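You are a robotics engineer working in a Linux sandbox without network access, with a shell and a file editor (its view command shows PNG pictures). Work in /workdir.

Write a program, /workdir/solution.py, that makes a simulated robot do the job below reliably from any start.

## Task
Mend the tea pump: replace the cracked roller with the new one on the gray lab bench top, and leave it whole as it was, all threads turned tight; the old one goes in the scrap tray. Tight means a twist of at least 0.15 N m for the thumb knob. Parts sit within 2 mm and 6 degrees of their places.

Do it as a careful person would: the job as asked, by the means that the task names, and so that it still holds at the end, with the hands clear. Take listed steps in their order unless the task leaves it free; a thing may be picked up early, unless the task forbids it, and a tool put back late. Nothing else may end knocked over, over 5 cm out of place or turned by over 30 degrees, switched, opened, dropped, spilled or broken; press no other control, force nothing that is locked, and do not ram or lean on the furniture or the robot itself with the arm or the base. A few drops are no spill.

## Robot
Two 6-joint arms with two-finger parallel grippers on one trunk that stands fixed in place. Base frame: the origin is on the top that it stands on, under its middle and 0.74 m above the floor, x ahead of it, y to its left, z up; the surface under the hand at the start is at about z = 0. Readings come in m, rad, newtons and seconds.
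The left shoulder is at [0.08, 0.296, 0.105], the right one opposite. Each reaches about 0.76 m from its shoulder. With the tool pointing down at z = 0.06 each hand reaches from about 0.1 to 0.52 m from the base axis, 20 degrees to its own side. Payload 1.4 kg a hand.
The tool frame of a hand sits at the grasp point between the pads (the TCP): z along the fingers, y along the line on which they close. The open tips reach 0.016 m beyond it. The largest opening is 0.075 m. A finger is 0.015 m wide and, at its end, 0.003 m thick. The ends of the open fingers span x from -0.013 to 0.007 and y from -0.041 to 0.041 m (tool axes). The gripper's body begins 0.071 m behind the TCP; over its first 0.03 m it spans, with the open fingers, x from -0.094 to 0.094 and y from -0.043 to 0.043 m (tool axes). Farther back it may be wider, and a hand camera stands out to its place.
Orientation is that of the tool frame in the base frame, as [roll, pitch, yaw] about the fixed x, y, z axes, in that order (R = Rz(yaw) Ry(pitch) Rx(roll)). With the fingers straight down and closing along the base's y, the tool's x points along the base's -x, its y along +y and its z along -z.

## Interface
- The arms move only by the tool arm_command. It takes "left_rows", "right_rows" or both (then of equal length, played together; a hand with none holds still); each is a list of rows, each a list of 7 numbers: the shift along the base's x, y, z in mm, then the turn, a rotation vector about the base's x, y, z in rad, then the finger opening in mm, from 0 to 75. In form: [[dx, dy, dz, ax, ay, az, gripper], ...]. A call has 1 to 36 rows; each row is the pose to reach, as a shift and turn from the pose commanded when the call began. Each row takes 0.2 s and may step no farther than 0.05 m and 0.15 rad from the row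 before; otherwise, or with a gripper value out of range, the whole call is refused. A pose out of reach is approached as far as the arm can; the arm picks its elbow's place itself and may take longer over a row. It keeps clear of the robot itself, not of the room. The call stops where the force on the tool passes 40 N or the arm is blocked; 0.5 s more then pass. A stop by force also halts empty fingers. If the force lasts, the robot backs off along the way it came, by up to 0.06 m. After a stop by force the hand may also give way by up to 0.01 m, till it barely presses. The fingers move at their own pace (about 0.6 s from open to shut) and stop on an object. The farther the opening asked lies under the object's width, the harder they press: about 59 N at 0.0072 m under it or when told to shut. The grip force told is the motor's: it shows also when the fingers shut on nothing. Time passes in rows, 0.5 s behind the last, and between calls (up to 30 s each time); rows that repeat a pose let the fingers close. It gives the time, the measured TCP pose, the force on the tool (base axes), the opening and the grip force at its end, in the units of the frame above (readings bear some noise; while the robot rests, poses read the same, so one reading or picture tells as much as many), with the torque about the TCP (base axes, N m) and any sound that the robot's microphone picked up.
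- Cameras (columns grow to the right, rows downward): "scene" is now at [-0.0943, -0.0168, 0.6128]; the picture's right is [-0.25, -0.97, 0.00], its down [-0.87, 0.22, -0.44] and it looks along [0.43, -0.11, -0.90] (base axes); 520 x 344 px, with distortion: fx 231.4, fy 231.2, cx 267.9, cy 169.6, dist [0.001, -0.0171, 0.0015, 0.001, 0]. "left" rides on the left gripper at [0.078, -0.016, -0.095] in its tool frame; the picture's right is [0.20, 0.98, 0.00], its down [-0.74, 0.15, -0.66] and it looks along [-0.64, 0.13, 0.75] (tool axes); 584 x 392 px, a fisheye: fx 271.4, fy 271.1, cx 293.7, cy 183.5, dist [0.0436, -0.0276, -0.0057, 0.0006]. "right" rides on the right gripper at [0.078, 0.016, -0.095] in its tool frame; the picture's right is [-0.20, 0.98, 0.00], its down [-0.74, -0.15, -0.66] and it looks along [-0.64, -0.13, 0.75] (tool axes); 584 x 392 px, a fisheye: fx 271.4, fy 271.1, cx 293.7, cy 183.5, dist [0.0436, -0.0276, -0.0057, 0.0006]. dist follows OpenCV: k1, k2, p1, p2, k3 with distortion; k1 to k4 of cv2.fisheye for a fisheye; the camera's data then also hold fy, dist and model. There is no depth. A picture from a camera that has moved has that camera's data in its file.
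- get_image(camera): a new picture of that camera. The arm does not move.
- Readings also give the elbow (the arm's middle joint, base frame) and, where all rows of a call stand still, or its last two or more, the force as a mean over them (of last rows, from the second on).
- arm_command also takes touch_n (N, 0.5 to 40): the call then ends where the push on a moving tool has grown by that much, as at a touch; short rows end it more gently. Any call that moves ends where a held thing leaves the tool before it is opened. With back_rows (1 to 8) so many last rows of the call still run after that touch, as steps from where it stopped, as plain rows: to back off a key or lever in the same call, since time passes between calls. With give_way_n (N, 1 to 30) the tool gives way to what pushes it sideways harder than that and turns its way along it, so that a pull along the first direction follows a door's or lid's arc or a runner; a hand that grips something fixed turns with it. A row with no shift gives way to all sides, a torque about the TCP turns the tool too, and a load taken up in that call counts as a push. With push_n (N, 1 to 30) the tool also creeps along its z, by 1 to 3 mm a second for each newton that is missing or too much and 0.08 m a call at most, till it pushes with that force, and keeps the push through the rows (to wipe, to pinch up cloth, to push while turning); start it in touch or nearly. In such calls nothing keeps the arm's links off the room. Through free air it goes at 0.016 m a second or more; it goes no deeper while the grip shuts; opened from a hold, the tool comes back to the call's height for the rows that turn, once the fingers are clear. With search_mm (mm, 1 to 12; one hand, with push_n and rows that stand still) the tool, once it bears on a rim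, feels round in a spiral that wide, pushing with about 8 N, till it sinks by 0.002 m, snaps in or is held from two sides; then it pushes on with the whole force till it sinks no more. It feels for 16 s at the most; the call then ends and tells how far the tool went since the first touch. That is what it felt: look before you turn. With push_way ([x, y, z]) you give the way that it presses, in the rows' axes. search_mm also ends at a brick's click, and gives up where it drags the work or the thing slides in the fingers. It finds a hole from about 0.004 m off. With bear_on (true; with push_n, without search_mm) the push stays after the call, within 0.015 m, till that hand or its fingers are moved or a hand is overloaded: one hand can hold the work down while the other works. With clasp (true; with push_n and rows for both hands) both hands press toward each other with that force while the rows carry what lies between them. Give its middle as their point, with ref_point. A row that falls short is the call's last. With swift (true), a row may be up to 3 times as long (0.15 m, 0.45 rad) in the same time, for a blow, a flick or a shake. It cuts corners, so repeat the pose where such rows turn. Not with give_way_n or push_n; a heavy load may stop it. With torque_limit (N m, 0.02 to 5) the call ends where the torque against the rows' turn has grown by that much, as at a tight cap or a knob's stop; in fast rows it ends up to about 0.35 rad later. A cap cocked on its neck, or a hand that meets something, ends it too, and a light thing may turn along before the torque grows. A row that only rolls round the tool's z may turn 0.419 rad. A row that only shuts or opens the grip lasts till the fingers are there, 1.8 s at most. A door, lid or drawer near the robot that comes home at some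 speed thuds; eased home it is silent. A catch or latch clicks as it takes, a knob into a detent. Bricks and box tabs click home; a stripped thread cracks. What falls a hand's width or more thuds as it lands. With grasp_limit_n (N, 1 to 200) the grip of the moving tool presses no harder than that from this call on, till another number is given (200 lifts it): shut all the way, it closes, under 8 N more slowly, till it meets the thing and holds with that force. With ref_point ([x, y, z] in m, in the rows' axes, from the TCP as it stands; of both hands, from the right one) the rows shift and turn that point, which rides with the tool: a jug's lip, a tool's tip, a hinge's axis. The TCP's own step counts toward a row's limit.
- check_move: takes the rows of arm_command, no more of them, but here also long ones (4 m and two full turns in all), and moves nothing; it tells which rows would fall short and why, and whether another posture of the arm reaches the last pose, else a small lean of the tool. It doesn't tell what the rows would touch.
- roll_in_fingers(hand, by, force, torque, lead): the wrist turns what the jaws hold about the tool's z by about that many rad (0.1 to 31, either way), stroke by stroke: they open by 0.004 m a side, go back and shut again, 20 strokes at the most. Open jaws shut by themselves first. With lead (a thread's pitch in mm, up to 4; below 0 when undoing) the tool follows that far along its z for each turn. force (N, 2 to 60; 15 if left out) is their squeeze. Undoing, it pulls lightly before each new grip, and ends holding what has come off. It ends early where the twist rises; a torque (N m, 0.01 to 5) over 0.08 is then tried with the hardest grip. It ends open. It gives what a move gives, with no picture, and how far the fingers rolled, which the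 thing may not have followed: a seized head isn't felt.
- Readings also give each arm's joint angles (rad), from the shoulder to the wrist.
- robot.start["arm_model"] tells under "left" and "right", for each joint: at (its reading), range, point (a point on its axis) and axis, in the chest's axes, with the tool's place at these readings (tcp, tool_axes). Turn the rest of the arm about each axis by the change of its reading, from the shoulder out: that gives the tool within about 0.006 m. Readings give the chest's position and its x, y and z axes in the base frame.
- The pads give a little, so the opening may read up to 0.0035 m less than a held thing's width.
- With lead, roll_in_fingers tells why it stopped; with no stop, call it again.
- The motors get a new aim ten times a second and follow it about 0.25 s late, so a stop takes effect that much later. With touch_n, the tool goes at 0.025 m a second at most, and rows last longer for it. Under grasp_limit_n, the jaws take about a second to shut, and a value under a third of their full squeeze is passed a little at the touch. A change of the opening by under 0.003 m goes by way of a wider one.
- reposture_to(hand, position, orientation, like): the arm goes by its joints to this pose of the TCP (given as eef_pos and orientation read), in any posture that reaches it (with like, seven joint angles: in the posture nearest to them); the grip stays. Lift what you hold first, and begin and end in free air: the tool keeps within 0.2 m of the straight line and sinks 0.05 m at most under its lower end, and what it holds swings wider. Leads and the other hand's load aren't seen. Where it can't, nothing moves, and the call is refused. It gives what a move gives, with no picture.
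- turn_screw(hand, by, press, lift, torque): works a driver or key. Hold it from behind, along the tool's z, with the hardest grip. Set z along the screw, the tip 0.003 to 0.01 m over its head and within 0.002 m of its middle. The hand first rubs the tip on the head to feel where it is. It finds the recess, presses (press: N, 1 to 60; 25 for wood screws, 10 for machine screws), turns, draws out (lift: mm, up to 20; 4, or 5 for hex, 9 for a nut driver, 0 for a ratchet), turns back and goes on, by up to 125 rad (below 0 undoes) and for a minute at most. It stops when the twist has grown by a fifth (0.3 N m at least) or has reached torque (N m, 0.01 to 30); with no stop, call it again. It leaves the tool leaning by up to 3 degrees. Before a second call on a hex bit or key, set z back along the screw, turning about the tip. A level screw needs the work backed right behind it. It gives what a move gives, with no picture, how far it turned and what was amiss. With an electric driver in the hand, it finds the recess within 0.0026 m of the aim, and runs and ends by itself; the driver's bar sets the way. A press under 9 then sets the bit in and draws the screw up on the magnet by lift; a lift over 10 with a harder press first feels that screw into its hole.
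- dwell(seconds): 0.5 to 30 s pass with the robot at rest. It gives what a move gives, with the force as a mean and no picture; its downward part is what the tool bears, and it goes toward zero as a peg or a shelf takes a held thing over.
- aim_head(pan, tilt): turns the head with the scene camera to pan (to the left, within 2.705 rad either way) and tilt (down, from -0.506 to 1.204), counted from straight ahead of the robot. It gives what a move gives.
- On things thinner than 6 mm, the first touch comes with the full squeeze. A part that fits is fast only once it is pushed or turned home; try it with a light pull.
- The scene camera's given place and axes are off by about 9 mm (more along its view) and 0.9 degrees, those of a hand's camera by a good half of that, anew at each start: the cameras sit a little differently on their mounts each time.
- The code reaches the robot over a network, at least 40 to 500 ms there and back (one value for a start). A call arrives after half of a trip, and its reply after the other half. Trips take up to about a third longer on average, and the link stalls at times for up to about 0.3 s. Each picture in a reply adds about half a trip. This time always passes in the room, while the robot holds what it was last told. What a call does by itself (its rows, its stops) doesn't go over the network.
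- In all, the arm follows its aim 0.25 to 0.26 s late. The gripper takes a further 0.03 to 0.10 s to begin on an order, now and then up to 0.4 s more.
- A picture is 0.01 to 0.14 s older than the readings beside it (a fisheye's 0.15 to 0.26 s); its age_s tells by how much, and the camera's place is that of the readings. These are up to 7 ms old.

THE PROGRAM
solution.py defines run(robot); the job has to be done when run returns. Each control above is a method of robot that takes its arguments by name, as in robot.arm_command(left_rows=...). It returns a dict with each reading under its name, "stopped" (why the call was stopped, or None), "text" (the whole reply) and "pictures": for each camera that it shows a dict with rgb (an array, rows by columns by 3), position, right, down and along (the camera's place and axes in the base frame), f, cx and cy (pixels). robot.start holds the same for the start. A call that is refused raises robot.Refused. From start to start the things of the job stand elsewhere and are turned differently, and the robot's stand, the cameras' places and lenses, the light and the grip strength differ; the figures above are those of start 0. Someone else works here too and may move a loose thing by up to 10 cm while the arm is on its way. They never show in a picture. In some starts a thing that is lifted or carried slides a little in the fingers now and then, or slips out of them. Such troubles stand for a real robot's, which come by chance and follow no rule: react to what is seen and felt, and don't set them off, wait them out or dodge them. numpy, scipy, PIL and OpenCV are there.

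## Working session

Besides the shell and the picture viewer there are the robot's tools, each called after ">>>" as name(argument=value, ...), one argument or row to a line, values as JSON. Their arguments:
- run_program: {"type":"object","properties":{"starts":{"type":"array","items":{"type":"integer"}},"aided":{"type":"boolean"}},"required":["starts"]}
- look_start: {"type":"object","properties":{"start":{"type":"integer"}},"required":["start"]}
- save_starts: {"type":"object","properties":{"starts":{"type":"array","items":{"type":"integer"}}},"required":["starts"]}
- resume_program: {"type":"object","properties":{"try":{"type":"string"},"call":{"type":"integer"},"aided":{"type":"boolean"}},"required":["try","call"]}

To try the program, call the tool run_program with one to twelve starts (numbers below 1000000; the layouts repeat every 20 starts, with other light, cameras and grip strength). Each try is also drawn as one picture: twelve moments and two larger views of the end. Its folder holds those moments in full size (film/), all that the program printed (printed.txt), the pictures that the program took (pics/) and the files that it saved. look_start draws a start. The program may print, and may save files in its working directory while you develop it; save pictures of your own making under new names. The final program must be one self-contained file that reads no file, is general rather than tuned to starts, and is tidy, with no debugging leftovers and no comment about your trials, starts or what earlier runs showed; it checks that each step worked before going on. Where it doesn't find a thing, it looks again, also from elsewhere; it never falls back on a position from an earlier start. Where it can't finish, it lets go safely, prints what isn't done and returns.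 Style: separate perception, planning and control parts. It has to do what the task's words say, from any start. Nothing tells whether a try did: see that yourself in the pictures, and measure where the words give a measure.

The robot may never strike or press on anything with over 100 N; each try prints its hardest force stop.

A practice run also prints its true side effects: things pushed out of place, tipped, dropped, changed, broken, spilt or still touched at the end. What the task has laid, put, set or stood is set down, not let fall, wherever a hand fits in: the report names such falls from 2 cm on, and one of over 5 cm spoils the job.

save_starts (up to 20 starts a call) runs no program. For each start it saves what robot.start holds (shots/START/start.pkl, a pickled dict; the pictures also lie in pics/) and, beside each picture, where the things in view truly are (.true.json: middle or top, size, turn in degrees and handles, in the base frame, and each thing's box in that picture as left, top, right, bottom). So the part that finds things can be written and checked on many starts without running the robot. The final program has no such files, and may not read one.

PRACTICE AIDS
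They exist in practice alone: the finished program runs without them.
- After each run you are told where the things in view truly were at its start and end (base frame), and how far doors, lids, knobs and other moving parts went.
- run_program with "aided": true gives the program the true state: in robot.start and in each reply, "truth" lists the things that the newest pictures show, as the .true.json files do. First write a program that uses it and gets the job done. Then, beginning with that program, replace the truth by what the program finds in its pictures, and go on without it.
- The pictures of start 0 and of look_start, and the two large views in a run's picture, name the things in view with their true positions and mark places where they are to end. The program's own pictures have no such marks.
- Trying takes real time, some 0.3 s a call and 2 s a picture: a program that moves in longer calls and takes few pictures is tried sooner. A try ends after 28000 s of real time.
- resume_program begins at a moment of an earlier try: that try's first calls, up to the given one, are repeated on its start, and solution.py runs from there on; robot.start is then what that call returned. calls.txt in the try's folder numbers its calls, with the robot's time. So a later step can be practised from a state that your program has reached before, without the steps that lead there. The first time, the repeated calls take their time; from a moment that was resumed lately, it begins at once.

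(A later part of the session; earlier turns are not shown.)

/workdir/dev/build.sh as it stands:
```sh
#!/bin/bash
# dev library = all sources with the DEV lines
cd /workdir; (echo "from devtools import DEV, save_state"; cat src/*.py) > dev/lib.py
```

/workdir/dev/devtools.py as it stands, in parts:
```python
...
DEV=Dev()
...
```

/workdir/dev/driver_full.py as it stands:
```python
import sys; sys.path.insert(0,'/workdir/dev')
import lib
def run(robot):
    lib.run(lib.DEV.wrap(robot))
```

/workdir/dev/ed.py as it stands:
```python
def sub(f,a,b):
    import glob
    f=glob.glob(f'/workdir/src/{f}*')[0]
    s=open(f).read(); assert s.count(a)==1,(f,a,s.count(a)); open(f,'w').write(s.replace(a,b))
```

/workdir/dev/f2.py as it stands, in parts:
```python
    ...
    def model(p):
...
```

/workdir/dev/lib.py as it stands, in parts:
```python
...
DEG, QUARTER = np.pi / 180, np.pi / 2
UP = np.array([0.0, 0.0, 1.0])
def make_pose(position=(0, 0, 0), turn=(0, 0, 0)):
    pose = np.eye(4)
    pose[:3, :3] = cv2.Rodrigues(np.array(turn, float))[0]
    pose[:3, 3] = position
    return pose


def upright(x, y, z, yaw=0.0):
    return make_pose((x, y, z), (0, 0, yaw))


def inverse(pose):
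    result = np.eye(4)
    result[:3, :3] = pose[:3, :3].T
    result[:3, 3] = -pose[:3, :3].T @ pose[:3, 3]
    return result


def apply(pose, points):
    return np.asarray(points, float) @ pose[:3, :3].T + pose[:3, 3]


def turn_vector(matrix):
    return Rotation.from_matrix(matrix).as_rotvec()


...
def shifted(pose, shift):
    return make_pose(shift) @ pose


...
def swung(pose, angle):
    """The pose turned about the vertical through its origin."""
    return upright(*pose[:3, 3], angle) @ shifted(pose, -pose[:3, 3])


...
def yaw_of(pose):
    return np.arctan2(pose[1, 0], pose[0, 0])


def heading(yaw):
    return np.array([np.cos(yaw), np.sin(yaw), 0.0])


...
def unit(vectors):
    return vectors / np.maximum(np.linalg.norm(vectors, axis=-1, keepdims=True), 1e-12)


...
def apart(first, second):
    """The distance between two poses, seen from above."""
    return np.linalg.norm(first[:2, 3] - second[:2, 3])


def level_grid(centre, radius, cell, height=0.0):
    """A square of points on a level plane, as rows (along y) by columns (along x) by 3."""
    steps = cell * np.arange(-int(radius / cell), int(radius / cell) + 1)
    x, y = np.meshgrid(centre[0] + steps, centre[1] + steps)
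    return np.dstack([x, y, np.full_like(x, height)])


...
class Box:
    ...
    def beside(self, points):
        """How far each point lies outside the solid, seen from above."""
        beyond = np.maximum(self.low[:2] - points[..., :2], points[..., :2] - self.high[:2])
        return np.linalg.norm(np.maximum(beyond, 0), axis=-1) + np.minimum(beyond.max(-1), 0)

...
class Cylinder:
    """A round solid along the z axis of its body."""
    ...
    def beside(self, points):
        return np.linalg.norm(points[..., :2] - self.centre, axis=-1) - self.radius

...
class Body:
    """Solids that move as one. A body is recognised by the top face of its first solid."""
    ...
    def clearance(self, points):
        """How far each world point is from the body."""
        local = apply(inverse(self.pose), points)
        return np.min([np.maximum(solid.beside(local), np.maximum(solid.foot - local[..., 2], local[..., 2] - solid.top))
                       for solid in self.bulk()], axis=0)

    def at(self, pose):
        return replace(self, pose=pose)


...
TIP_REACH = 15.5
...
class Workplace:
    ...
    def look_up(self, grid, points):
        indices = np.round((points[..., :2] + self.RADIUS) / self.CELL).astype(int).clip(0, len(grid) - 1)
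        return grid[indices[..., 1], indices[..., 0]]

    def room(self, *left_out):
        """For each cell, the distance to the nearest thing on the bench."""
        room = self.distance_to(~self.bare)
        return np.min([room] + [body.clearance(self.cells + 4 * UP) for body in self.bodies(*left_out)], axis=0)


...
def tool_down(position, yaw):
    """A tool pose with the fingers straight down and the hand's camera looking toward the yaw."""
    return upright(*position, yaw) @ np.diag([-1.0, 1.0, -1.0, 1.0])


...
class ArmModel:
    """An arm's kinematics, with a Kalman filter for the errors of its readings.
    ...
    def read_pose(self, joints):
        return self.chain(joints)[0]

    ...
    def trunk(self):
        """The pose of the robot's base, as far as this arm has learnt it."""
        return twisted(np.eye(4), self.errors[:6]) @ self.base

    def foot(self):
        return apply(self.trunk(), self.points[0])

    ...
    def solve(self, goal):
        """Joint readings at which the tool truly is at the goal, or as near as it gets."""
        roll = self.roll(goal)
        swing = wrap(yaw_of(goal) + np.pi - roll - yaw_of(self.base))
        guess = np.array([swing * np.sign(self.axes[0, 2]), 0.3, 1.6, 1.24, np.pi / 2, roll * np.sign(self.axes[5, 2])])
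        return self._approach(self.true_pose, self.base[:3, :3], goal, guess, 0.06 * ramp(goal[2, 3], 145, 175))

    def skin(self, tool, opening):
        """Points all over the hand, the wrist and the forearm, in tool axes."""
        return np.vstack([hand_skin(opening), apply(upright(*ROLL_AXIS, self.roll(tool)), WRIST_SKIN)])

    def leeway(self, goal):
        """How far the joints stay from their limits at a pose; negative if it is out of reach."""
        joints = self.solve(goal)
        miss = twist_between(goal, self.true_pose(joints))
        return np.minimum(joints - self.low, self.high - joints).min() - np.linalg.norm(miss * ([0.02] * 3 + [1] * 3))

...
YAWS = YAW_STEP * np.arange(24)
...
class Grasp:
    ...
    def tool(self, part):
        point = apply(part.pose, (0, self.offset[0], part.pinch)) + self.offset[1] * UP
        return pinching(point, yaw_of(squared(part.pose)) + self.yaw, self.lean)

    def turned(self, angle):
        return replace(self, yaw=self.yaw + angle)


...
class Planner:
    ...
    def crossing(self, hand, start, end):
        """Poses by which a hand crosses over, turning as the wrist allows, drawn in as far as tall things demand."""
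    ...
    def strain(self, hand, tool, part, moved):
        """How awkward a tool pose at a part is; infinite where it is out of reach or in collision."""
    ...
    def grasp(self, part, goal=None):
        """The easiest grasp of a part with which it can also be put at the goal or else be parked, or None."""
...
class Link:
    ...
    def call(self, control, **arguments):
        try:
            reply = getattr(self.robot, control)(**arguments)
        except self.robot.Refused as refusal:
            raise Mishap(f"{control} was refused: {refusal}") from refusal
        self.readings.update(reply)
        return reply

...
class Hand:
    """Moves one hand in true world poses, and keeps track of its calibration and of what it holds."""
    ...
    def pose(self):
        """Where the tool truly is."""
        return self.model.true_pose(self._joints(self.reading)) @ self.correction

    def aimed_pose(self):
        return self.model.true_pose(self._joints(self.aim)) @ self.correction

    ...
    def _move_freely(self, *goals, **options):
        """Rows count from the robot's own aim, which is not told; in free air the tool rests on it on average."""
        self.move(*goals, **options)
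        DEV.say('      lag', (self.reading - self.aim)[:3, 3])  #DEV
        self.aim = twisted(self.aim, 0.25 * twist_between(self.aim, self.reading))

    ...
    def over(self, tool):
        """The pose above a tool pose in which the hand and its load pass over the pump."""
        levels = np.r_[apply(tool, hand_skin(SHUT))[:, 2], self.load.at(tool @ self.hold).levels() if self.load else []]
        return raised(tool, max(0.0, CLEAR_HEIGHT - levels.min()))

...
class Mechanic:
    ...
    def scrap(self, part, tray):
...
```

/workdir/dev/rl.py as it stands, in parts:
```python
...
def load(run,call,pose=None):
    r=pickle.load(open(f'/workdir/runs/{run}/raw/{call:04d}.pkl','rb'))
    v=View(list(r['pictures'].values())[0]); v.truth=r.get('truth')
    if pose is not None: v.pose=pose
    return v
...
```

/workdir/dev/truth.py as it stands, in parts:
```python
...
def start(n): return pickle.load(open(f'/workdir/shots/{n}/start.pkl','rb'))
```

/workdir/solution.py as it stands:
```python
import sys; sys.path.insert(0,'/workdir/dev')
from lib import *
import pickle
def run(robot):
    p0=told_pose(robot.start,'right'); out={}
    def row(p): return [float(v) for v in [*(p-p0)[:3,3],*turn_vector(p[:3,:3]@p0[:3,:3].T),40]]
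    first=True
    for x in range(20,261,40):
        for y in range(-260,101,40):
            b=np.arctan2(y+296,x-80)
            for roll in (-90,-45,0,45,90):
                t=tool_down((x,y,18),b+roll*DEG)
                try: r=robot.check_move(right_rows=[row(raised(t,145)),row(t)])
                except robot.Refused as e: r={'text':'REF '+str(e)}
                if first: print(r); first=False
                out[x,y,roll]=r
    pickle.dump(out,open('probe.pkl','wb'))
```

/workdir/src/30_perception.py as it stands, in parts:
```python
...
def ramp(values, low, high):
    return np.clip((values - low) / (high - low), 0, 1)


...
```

```bash
cd /workdir/dev; cat > t4.py <<'EOF'
from lib import *
import pickle,truth
o=pickle.load(open('../runs/015_start18/probe.pkl','rb'))
st=truth.start(18); M=ArmModel(st['arm_model']['right'],np.array(st['chest position'])*1000,np.eye(4)); print(M.foot())
def code(r):
    t=r.get('right hand would fall short')
    return '.' if not t else 'B' if 'body' in t else 'j'
P=Body([Cylinder('r',58,0,150)]).at(upright(*M.foot()[:2],0))
mast=Body([Cylinder("mast", 54, 0, 50), Cylinder("mast", 45, 50, 110), Cylinder("mast", 30, 100, 600)],np.eye(4))
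for x in range(20,261,40):
    a=[];b=[]
    for y in range(-260,101,40):
        s=''
        for r in (-90,-45,0,45,90):
            t=tool_down((x,y,18),np.arctan2(y+296,x-80)+r*DEG); skin=M.skin(t,40); pts=apply(t,skin); bt=(TIP_REACH-skin[:,2]).clip(0,90)
            g=min((B.clearance(pts)-0.1*bt).min() for B in (P,mast))
            c='j' if M.leeway(t)<-0.005 else 'B' if g<0.3 else '.'
            if c=='.' and code(o[x,y,r])!='.': c='!'; print('   miss',x,y,r,round(g,1),code(o[x,y,r]),o[x,y,r]['text'][28:110])
            s+=c
        a.append(s); b.append(''.join(code(o[x,y,r]) for r in (-90,-45,0,45,90)))
    print(f'{x:5d}',*b); print('     ',*a)
EOF
python t4.py
```

```text
[  59.8 -300.    63.9]
   miss 20 -180 -90 13.7 j  row 1, 2 (row 1: joint 4 at its end (1 is at the shoulder); short by 0.107 m and 
   miss 20 -180 45 9.4 j  row 1 (row 1: joint 4 at its end (1 is at the shoulder); short by 0.137 m and 0.9
   miss 20 -180 90 12.9 j  row 1, 2 (row 1: joint 4 at its end (1 is at the shoulder); short by 0.176 m and 
   miss 20 -140 -90 2.5 B  row 2 (row 2: the arm would meet the robot's body; short by 0.007 m and 0.0 rad; 
   miss 20 -140 90 30.7 j  row 1, 2 (row 1: joint 4 at its end (1 is at the shoulder); short by 0.178 m and 
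   20 jjjjj jjjjj jjjjj BBB.j BBBBj BBBBj BBBBj BBBBj Bjjjj jjjjj
      BBBBj BBBBB !BB!! !BBB! BBBBB BBBBB BBBBB BBBBB BBBBB BBBBB
   miss 60 -180 -90 7.3 j  row 1, 2 (row 1: joint 4 at its end (1 is at the shoulder); short by 0.075 m and 
   miss 60 -180 45 5.2 j  row 1, 2 (row 1: joint 4 at its end (1 is at the shoulder); short by 0.092 m and 
   miss 60 -180 90 6.3 j  row 1, 2 (row 1: joint 4 at its end (1 is at the shoulder); short by 0.149 m and 
   miss 60 -140 -90 44.6 B  row 2 (row 2: the arm would meet the robot's body; short by 0.033 m and 0.0 rad; 
   miss 60 -140 90 11.3 j  row 1, 2 (row 1: joint 4, 6 at its end (1 is at the shoulder); short by 0.159 m a
   miss 60 100 -90 17.1 j  row 1 (row 1: joint 4 at its end (1 is at the shoulder); short by 0.044 m and 0.0
   60 jjjjj jjjjj jjjjj B.B.j ..BBj BBBBj BBBBj BBBBj .jjjj jjjjj
      BBBBB BBBBB !BB!! !.BB! ..BBB BBBBB BBBBB BBBBB BBBBB !BBBB
   miss 100 -180 -90 13.9 j  row 1, 2 (row 1: joint 4 at its end (1 is at the shoulder); short by 0.044 m and 
   miss 100 -180 45 9.2 j  row 1, 2 (row 1: joint 4 at its end (1 is at the shoulder); short by 0.043 m and 
   miss 100 -180 90 13.1 j  row 1, 2 (row 1: joint 4 at its end (1 is at the shoulder); short by 0.081 m and 
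   miss 100 -140 -90 45.0 B  row 2 (row 2: the arm would meet the robot's body; short by 0.003 m and 0.0 rad; 
   miss 100 -140 0 1.1 B  row 2 (row 2: the arm would meet the robot's body; short by 0.013 m and 0.0 rad; 
   miss 100 -140 90 6.9 j  row 1, 2 (row 1: joint 4 at its end (1 is at the shoulder); short by 0.026 m and 
   miss 100 -20 0 2.3 B  row 2 (row 2: the arm would meet the robot's body; short by 0.012 m and 0.0 rad; 
   miss 100 60 0 16.7 j  row 1 (row 1: joint 4 at its end (1 is at the shoulder); short by 0.042 m and 0.1
   miss 100 100 -90 24.9 j  row 1 (row 1: joint 4 at its end (1 is at the shoulder); short by 0.047 m and 0.0
   miss 100 100 0 15.4 j  row 1 (row 1: joint 4 at its end (1 is at the shoulder); short by 0.09 m and 0.27
  100 jjjjj jjjjj jjBjj B.B.j ....B ...BB B.BBB ...BB .jjjB jjjjj
      BBBBB BBBBB !BB!! !.!.! ...BB B..BB B.!BB BB.BB BB!BB !B!BB
   miss 140 -220 -90 0.7 j  row 1, 2 (row 1: joint 4 at its end (1 is at the shoulder); short by 0.034 m and 
   miss 140 -220 90 0.6 j  row 1, 2 (row 1: joint 4 at its end (1 is at the shoulder); short by 0.054 m and 
   miss 140 -180 -90 31.8 j  row 1 (row 1: joint 4 at its end (1 is at the shoulder); short by 0.013 m and 0.0
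   miss 140 -180 45 20.0 B  row 2 (row 2: the arm would meet the robot's body; short by 0.01 m and 0.0 rad; n
   miss 140 -180 90 31.4 j  row 1, 2 (row 1: joint 4 at its end (1 is at the shoulder); short by 0.042 m and 
   miss 140 20 0 34.2 j  row 1 (row 1: joint 4 at its end (1 is at the shoulder); short by 0.01 m and 0.03
   miss 140 60 -90 10.9 j  row 1 (row 1: joint 4 at its end (1 is at the shoulder); short by 0.01 m and 0.0 
   miss 140 60 0 45.0 j  row 1 (row 1: joint 4 at its end (1 is at the shoulder); short by 0.056 m and 0.1
   miss 140 60 45 29.3 j  row 1 (row 1: joint 4 at its end (1 is at the shoulder); short by 0.05 m and 0.24
   miss 140 100 -90 43.8 j  row 1 (row 1: joint 4 at its end (1 is at the shoulder); short by 0.059 m and 0.0
   miss 140 100 -45 22.3 j  row 1 (row 1: joint 4 at its end (1 is at the shoulder); short by 0.095 m and 0.1
   miss 140 100 0 45.0 j  row 1, 2 (row 1: joint 4 at its end (1 is at the shoulder); short by 0.108 m and 
   miss 140 100 45 25.4 j  row 1 (row 1: joint 4 at its end (1 is at the shoulder); short by 0.102 m and 0.4
   miss 140 100 90 15.7 j  row 1 (row 1: joint 4 at its end (1 is at the shoulder); short by 0.08 m and 0.50
  140 jjjjj jjjjj j.BBj ..... ..... ..... ..... ..j.. jjjjj jjjjj
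      BBBBB !BBB! !BB!! ..... ..... ...B. B...B BB!.B !B!!B !!!!!
   miss 180 -260 -90 14.8 j  row 1, 2 (row 1: joint 4 at its end (1 is at the shoulder); short by 0.024 m and 
   miss 180 -260 90 14.7 j  row 1, 2 (row 1: joint 4 at its end (1 is at the shoulder); short by 0.027 m and 
   miss 180 -220 -90 32.1 j  row 1 (row 1: joint 4 at its end (1 is at the shoulder); short by 0.013 m and 0.0
   miss 180 -220 90 32.2 j  row 1 (row 1: joint 4 at its end (1 is at the shoulder); short by 0.021 m and 0.1
   miss 180 20 -45 28.8 j  row 1 (row 1: joint 4 at its end (1 is at the shoulder); short by 0.013 m and 0.0
   miss 180 20 0 74.2 j  row 1 (row 1: joint 4 at its end (1 is at the shoulder); short by 0.023 m and 0.0
   miss 180 20 45 61.0 j  row 1 (row 1: joint 4 at its end (1 is at the shoulder); short by 0.018 m and 0.0
   miss 180 60 -90 45.0 j  row 1 (row 1: joint 4 at its end (1 is at the shoulder); short by 0.024 m and 0.0
   miss 180 60 -45 36.9 j  row 1 (row 1: joint 4 at its end (1 is at the shoulder); short by 0.059 m and 0.0
   miss 180 60 0 68.5 j  row 1 (row 1: joint 4 at its end (1 is at the shoulder); short by 0.071 m and 0.2
   miss 180 60 45 59.2 j  row 1 (row 1: joint 4 at its end (1 is at the shoulder); short by 0.06 m and 0.31
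   miss 180 60 90 27.6 j  row 1 (row 1: joint 4 at its end (1 is at the shoulder); short by 0.028 m and 0.1
   miss 180 100 -90 64.1 j  row 1 (row 1: joint 4 at its end (1 is at the shoulder); short by 0.069 m and 0.0
   miss 180 100 -45 46.8 j  row 1, 2 (row 1: joint 4 at its end (1 is at the shoulder); short by 0.103 m and 
   miss 180 100 0 69.0 j  row 1, 2 (row 1: joint 4 at its end (1 is at the shoulder); short by 0.122 m and 
   miss 180 100 45 52.7 j  row 1, 2 (row 1: joint 4 at its end (1 is at the shoulder); short by 0.113 m and 
   miss 180 100 90 43.5 j  row 1 (row 1: joint 4 at its end (1 is at the shoulder); short by 0.099 m and 0.6
  180 jjBjj j.B.j ..... ..... ..... ..... ..... .jjj. jjjjj jjjjj
      !BBB! !.B.! ..... ..... ..... ..... ..... .!!!. !!!!! !!!!!
   miss 220 -260 0 2.6 B  row 2 (row 2: the arm would meet the robot's body; short by 0.005 m and 0.0 rad; 
   miss 220 20 -45 58.5 j  row 1 (row 1: joint 4 at its end (1 is at the shoulder); short by 0.033 m and 0.0
   miss 220 20 0 99.0 j  row 1 (row 1: joint 4 at its end (1 is at the shoulder); short by 0.046 m and 0.1
   miss 220 20 45 95.9 j  row 1 (row 1: joint 4 at its end (1 is at the shoulder); short by 0.037 m and 0.1
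   miss 220 60 -90 77.4 j  row 1 (row 1: joint 4 at its end (1 is at the shoulder); short by 0.046 m and 0.0
   miss 220 60 -45 66.8 j  row 1 (row 1: joint 4 at its end (1 is at the shoulder); short by 0.08 m and 0.08
   miss 220 60 0 98.9 j  row 1 (row 1: joint 4 at its end (1 is at the shoulder); short by 0.091 m and 0.2
   miss 220 60 45 86.2 j  row 1 (row 1: joint 4 at its end (1 is at the shoulder); short by 0.087 m and 0.4
   miss 220 60 90 64.4 j  row 1 (row 1: joint 4 at its end (1 is at the shoulder); short by 0.058 m and 0.4
   miss 220 100 -90 98.7 j  row 1 (row 1: joint 4 at its end (1 is at the shoulder); short by 0.087 m and 0.0
   miss 220 100 -45 82.7 j  row 1, 2 (row 1: joint 4 at its end (1 is at the shoulder); short by 0.123 m and 
   miss 220 100 0 95.3 j  row 1, 2 (row 1: joint 4 at its end (1 is at the shoulder); short by 0.136 m and 
   miss 220 100 45 77.8 j  row 1, 2 (row 1: joint 4 at its end (1 is at the shoulder); short by 0.135 m and 
   miss 220 100 90 69.5 j  row 1 (row 1: joint 4 at its end (1 is at the shoulder); short by 0.123 m and 0.7
  220 ..B.. ..... ..... ..... ..... ..... ..... .jjj. jjjjj jjjjj
      ..!.. ..... ..... ..... ..... ..... ..... .!!!. !!!!! !!!!!
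   miss 260 -20 -45 98.3 j  row 1 (row 1: joint 4 at its end (1 is at the shoulder); short by 0.012 m and 0.0
   miss 260 -20 0 99.0 j  row 1 (row 1: joint 4 at its end (1 is at the shoulder); short by 0.024 m and 0.0
   miss 260 -20 45 99.0 j  row 1 (row 1: joint 4 at its end (1 is at the shoulder); short by 0.01 m and 0.05
   miss 260 20 -90 99.0 j  row 1 (row 1: joint 4 at its end (1 is at the shoulder); short by 0.014 m and 0.0
   miss 260 20 -45 98.7 j  row 1 (row 1: joint 4 at its end (1 is at the shoulder); short by 0.053 m and 0.0
   miss 260 20 0 107.4 j  row 1 (row 1: joint 4 at its end (1 is at the shoulder); short by 0.074 m and 0.2
   miss 260 20 45 99.0 j  row 1 (row 1: joint 4 at its end (1 is at the shoulder); short by 0.063 m and 0.3
   miss 260 20 90 95.4 j  row 1 (row 1: joint 4 at its end (1 is at the shoulder); short by 0.034 m and 0.2
   miss 260 60 -90 102.0 j  row 1 (row 1: joint 4 at its end (1 is at the shoulder); short by 0.061 m and 0.0
   miss 260 60 -45 106.8 j  row 1 (row 1: joint 4 at its end (1 is at the shoulder); short by 0.104 m and 0.0
   miss 260 60 0 126.4 j  row 1, 2 (row 1: joint 4 at its end (1 is at the shoulder); short by 0.118 m and 
   miss 260 60 45 109.7 j  row 1, 2 (row 1: joint 4 at its end (1 is at the shoulder); short by 0.118 m and 
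   miss 260 60 90 99.0 j  row 1 (row 1: joint 4 at its end (1 is at the shoulder); short by 0.094 m and 0.6
   miss 260 100 -90 136.2 j  row 1, 2 (row 1: joint 4 at its end (1 is at the shoulder); short by 0.119 m and 
   miss 260 100 -45 119.7 j  row 1, 2 (row 1: joint 4 at its end (1 is at the shoulder); short by 0.15 m and 0
   miss 260 100 0 115.9 j  row 1, 2 (row 1: joint 4 at its end (1 is at the shoulder); short by 0.163 m and 
   miss 260 100 45 100.1 j  row 1, 2 (row 1: joint 4 at its end (1 is at the shoulder); short by 0.164 m and 
   miss 260 100 90 92.1 j  row 1, 2 (row 1: joint 4 at its end (1 is at the shoulder); short by 0.141 m and 
  260 ..... ..... ..... ..... ..... ..... .jjj. jjjjj jjjjj jjjjj
      ..... ..... ..... ..... ..... ..... .!!!. !!!!! !!!!! !!!!!
```

```bash
cd /workdir/dev; python - <<'EOF'
from ed import sub
sub('60','''    def travel(self, goal, grip=None):
        """Goes up, across and down to a pose."""
        start, end = self.over(self.aimed_pose()), self.over(goal)
        self._move_freely(start, *map(self.over, self.planner.crossing(self, start, end)), end, goal, grip=grip)
''','''    def _way_over(self, goal):
        start, end = self.over(self.aimed_pose()), self.over(goal)
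        return [start, *map(self.over, self.planner.crossing(self, start, end)), end]

    def travel(self, goal, grip=None):
        """Goes up, across and down to a pose."""
        self._move_freely(*self._way_over(goal), goal, grip=grip)

    def may_go(self, goal):
        """Whether the robot's body leaves room for the hand at a pose and a little way round it."""
        if min(apart(goal @ make_pose(-100 * UP), post) for post in (make_pose(self.model.foot()), self.model.trunk())) > 185:
            return True
        poses = self._way_over(goal)[::-3][::-1] + [shifted(goal, 5 * heading(yaw) - 3 * UP) for yaw in YAWS[::6]]
        rows = [self._row(self.model.read_pose(self.model.solve(pose)), self.grip) for pose in poses]
        return "body" not in self.link.call("check_move", **{f"{self.side}_rows": rows})["text"]
''')
sub('60','''    def _send(self, rows, **options):
        self.grip = rows[-1][6]
        rows = [[float(value) for value in row] for row in rows]
''','''    def _row(self, aim, grip):
        return [float(value) for value in (*(aim - self.aim)[:3, 3], *turn_vector(aim[:3, :3] @ self.aim[:3, :3].T), grip)]

    def _send(self, rows, **options):
        self.grip = rows[-1][6]
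''')
sub('60','''            rows = [[*(aim - self.aim)[:3, 3], *turn_vector(aim[:3, :3] @ self.aim[:3, :3].T), grip] for aim, grip in batch]
''','''            rows = [self._row(aim, grip) for aim, grip in batch]
''')
sub('60','self._send([[0] * 6 + [opening]] * 2, **options)','self._send([[0.0] * 6 + [float(opening)]] * 2, **options)')
sub('50','''            if costs.min() < least:
                best, least = grasp.turned(YAWS[costs.argmin()]), costs.min()
''','''            for index in np.argsort(costs):
                if costs[index] < least and hand.may_go(grasp.turned(YAWS[index]).tool(part)):
                    best, least = grasp.turned(YAWS[index]), costs[index]
''')
sub('50','''            cost += self.strain(hand, pose @ inverse(hand.hold), hand.load.at(pose), hand.load)
            if cost < least:
''','''            tool = pose @ inverse(hand.hold)
            cost += self.strain(hand, tool, hand.load.at(pose), hand.load)
            if cost < least and hand.may_go(tool):
''')
sub('20','''RESTING_HAND = ''','''PEDESTAL = Body([Cylinder("arm", 56, 0, 150)])
RESTING_HAND = ''')
sub('50','MAST.at(hand.model.trunk())]','MAST.at(hand.model.trunk()), PEDESTAL.at(upright(*hand.model.foot()[:2], 0))]')
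EOF
bash build.sh; cat > mc.py <<'EOF'
"""Offline Monte-Carlo: park the parts, move each by up to 100 mm, see whether a grasp exists."""
from lib import *
import lib,sys,glob,pickle,time,collections
Hand.may_go=lambda s,g:True
rng=np.random.default_rng(1); DEV.quiet=True
for f in sys.argv[1:]:
    m,P=pickle.load(open(sorted(glob.glob(f'../runs/{f}/st/*scrap.pkl'))[-1],'rb')); w=m.workplace; C=collections.Counter(); t=time.time()
    for p in [w.new_roller,w.disc,w.collar,w.bridge,*w.knobs[::-1]]:
        p0=p.pose; room=w.room(p); fp=level_grid((0,0),90,4.).reshape(-1,3); fp=fp[p.solids[0].beside(fp)<0]; k=0
        while k<8:
            q=shifted(swung(p0,rng.normal()*0.1),rng.uniform(55,100)*heading(rng.uniform(0,6.3)))
            if w.look_up(room,apply(q,fp)).min()<3: continue
            k+=1; p.pose=q; g=m.planner.grasp(p,p.seat)
            if g: C['ok']+=1
            else:
                g=m.planner.grasp(p); C['repark' if g else 'NONE']+=1
                print('  ',p.name,(q[:2,3]).round(),(q[:2,3]+P[:2]).round(),round(yaw_of(q)/DEG),g and (g.hand.side,round(g.lean/DEG),g.offset))
        p.pose=p.seat
    print(f,P[:2],dict(C),round(time.time()-t),flush=True)
EOF
(timeout 550 python mc.py 014_start10 014_start11 > /tmp/m1 2>&1 &  timeout 550 python mc.py 014_start12 014_start18 > /tmp/m2 2>&1; wait); cat /tmp/m1 /tmp/m2
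```

```text
   thumb knob [-79. -37.] [206.  38.] -28 ('left', -24, (0, 0))
014_start10 [285.  75.] {'ok': 47, 'repark': 1} 102
   thumb knob [-179.  136.] [56. 61.] -36 ('left', -12, (0, 0))
   thumb knob [-167.   53.] [ 68. -22.] -39 None
   thumb knob [-219.    6.] [ 16. -69.] -53 None
   thumb knob [-203.   -4.] [ 32. -79.] -60 ('right', -12, (0, 0))
   thumb knob [-186.   43.] [ 49. -32.] -55 None
014_start11 [235. -75.] {'ok': 43, 'repark': 2, 'NONE': 3} 82
014_start12 [185. -75.] {'ok': 48} 64
   thumb knob [-76.  40.] [209.  15.] -125 ('left', -24, (0, 0))
014_start18 [285. -25.] {'ok': 47, 'repark': 1} 105
```

```bash
cd /workdir/dev; python - <<'EOF'
from ed import sub
sub('50','''        ahead = apply(inverse(hand.model.trunk()), spots)[:, 0]
''','''        ahead, aside, _ = apply(inverse(hand.model.trunk()), spots).T
''')
sub('50','''                   + 2 * ramp(self.workplace.look_up(self.workplace.clutter, wrists), 100, 200))''','''                   + 2 * ramp(np.hypot(ahead, aside), 200, 120) + 2 * ramp(clutter, 100, 200))''')
sub('50','''        wrists = spots + 100 * unit((spots - hand.model.foot()) * (1, 1, 0))
''','''        clutter = self.workplace.look_up(self.workplace.clutter, spots + 100 * unit((spots - hand.model.foot()) * (1, 1, 0)))
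''')
EOF
bash build.sh; python -c "import lib"; cp driver_full.py ../solution.py; cat > sm.py <<'EOF'
"""Short summary of runs."""
import sys,glob,re,numpy as np
for d in sorted(glob.glob(f'/workdir/runs/{sys.argv[1]}*'),key=lambda s:int(s.split('start')[-1])):
    L=open(d+'/log.txt').read().split('\n')
    n=lambda k:sum(k in l for l in L)
    looks=[tuple(map(int,l.split()[3:5])) for l in L if '] look ' in l]
    holds=[tuple(map(int,l.split()[2:4])) for l in L if ']    hold ' in l]
    cpu=sum(float(l.split('cpu ')[1]) for l in L if ' cpu ' in l)
    tw=[l.split()[3] for l,k in zip(L,L[1:]) if 'tighten' in l and 'tighten' not in k]
    texts={re.sub(r'.*TEXT \w+ ','',l)[:60] for l in L if 'TEXT' in l}-{'heard: snap','every row is in reach'}
    print(d.split('/')[-1],'mishap',n('MISHAP'),'thread',n('] thread'),'spiral',n('spiral'),'unanch',sum(a<60 or a<=0.65*b for a,b in looks),'/',len(looks),'weakhold',sum(a<12 or a<=0.5*b for a,b in holds),'wider',n('wider'),'cpu',round(cpu),tw,texts or '')
EOF
python sm.py 014
```

```text
014_start10 mishap 1 thread 8 spiral 0 unanch 21 / 91 weakhold 0 wider 3 cpu 97 ['0.31', '0.43'] {'heard: pop'}
014_start11 mishap 1 thread 8 spiral 1 unanch 27 / 93 weakhold 0 wider 10 cpu 115 ['0.37', '0.39'] {'heard: pop'}
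014_start12 mishap 1 thread 9 spiral 1 unanch 24 / 94 weakhold 0 wider 6 cpu 124 ['0.42', '0.38'] {'heard: pop'}
014_start18 mishap 5 thread 4 spiral 0 unanch 22 / 81 weakhold 0 wider 2 cpu 68 [] {'heard: pop', 'right hand out of reach, approached as far as the arm can: r'}
```

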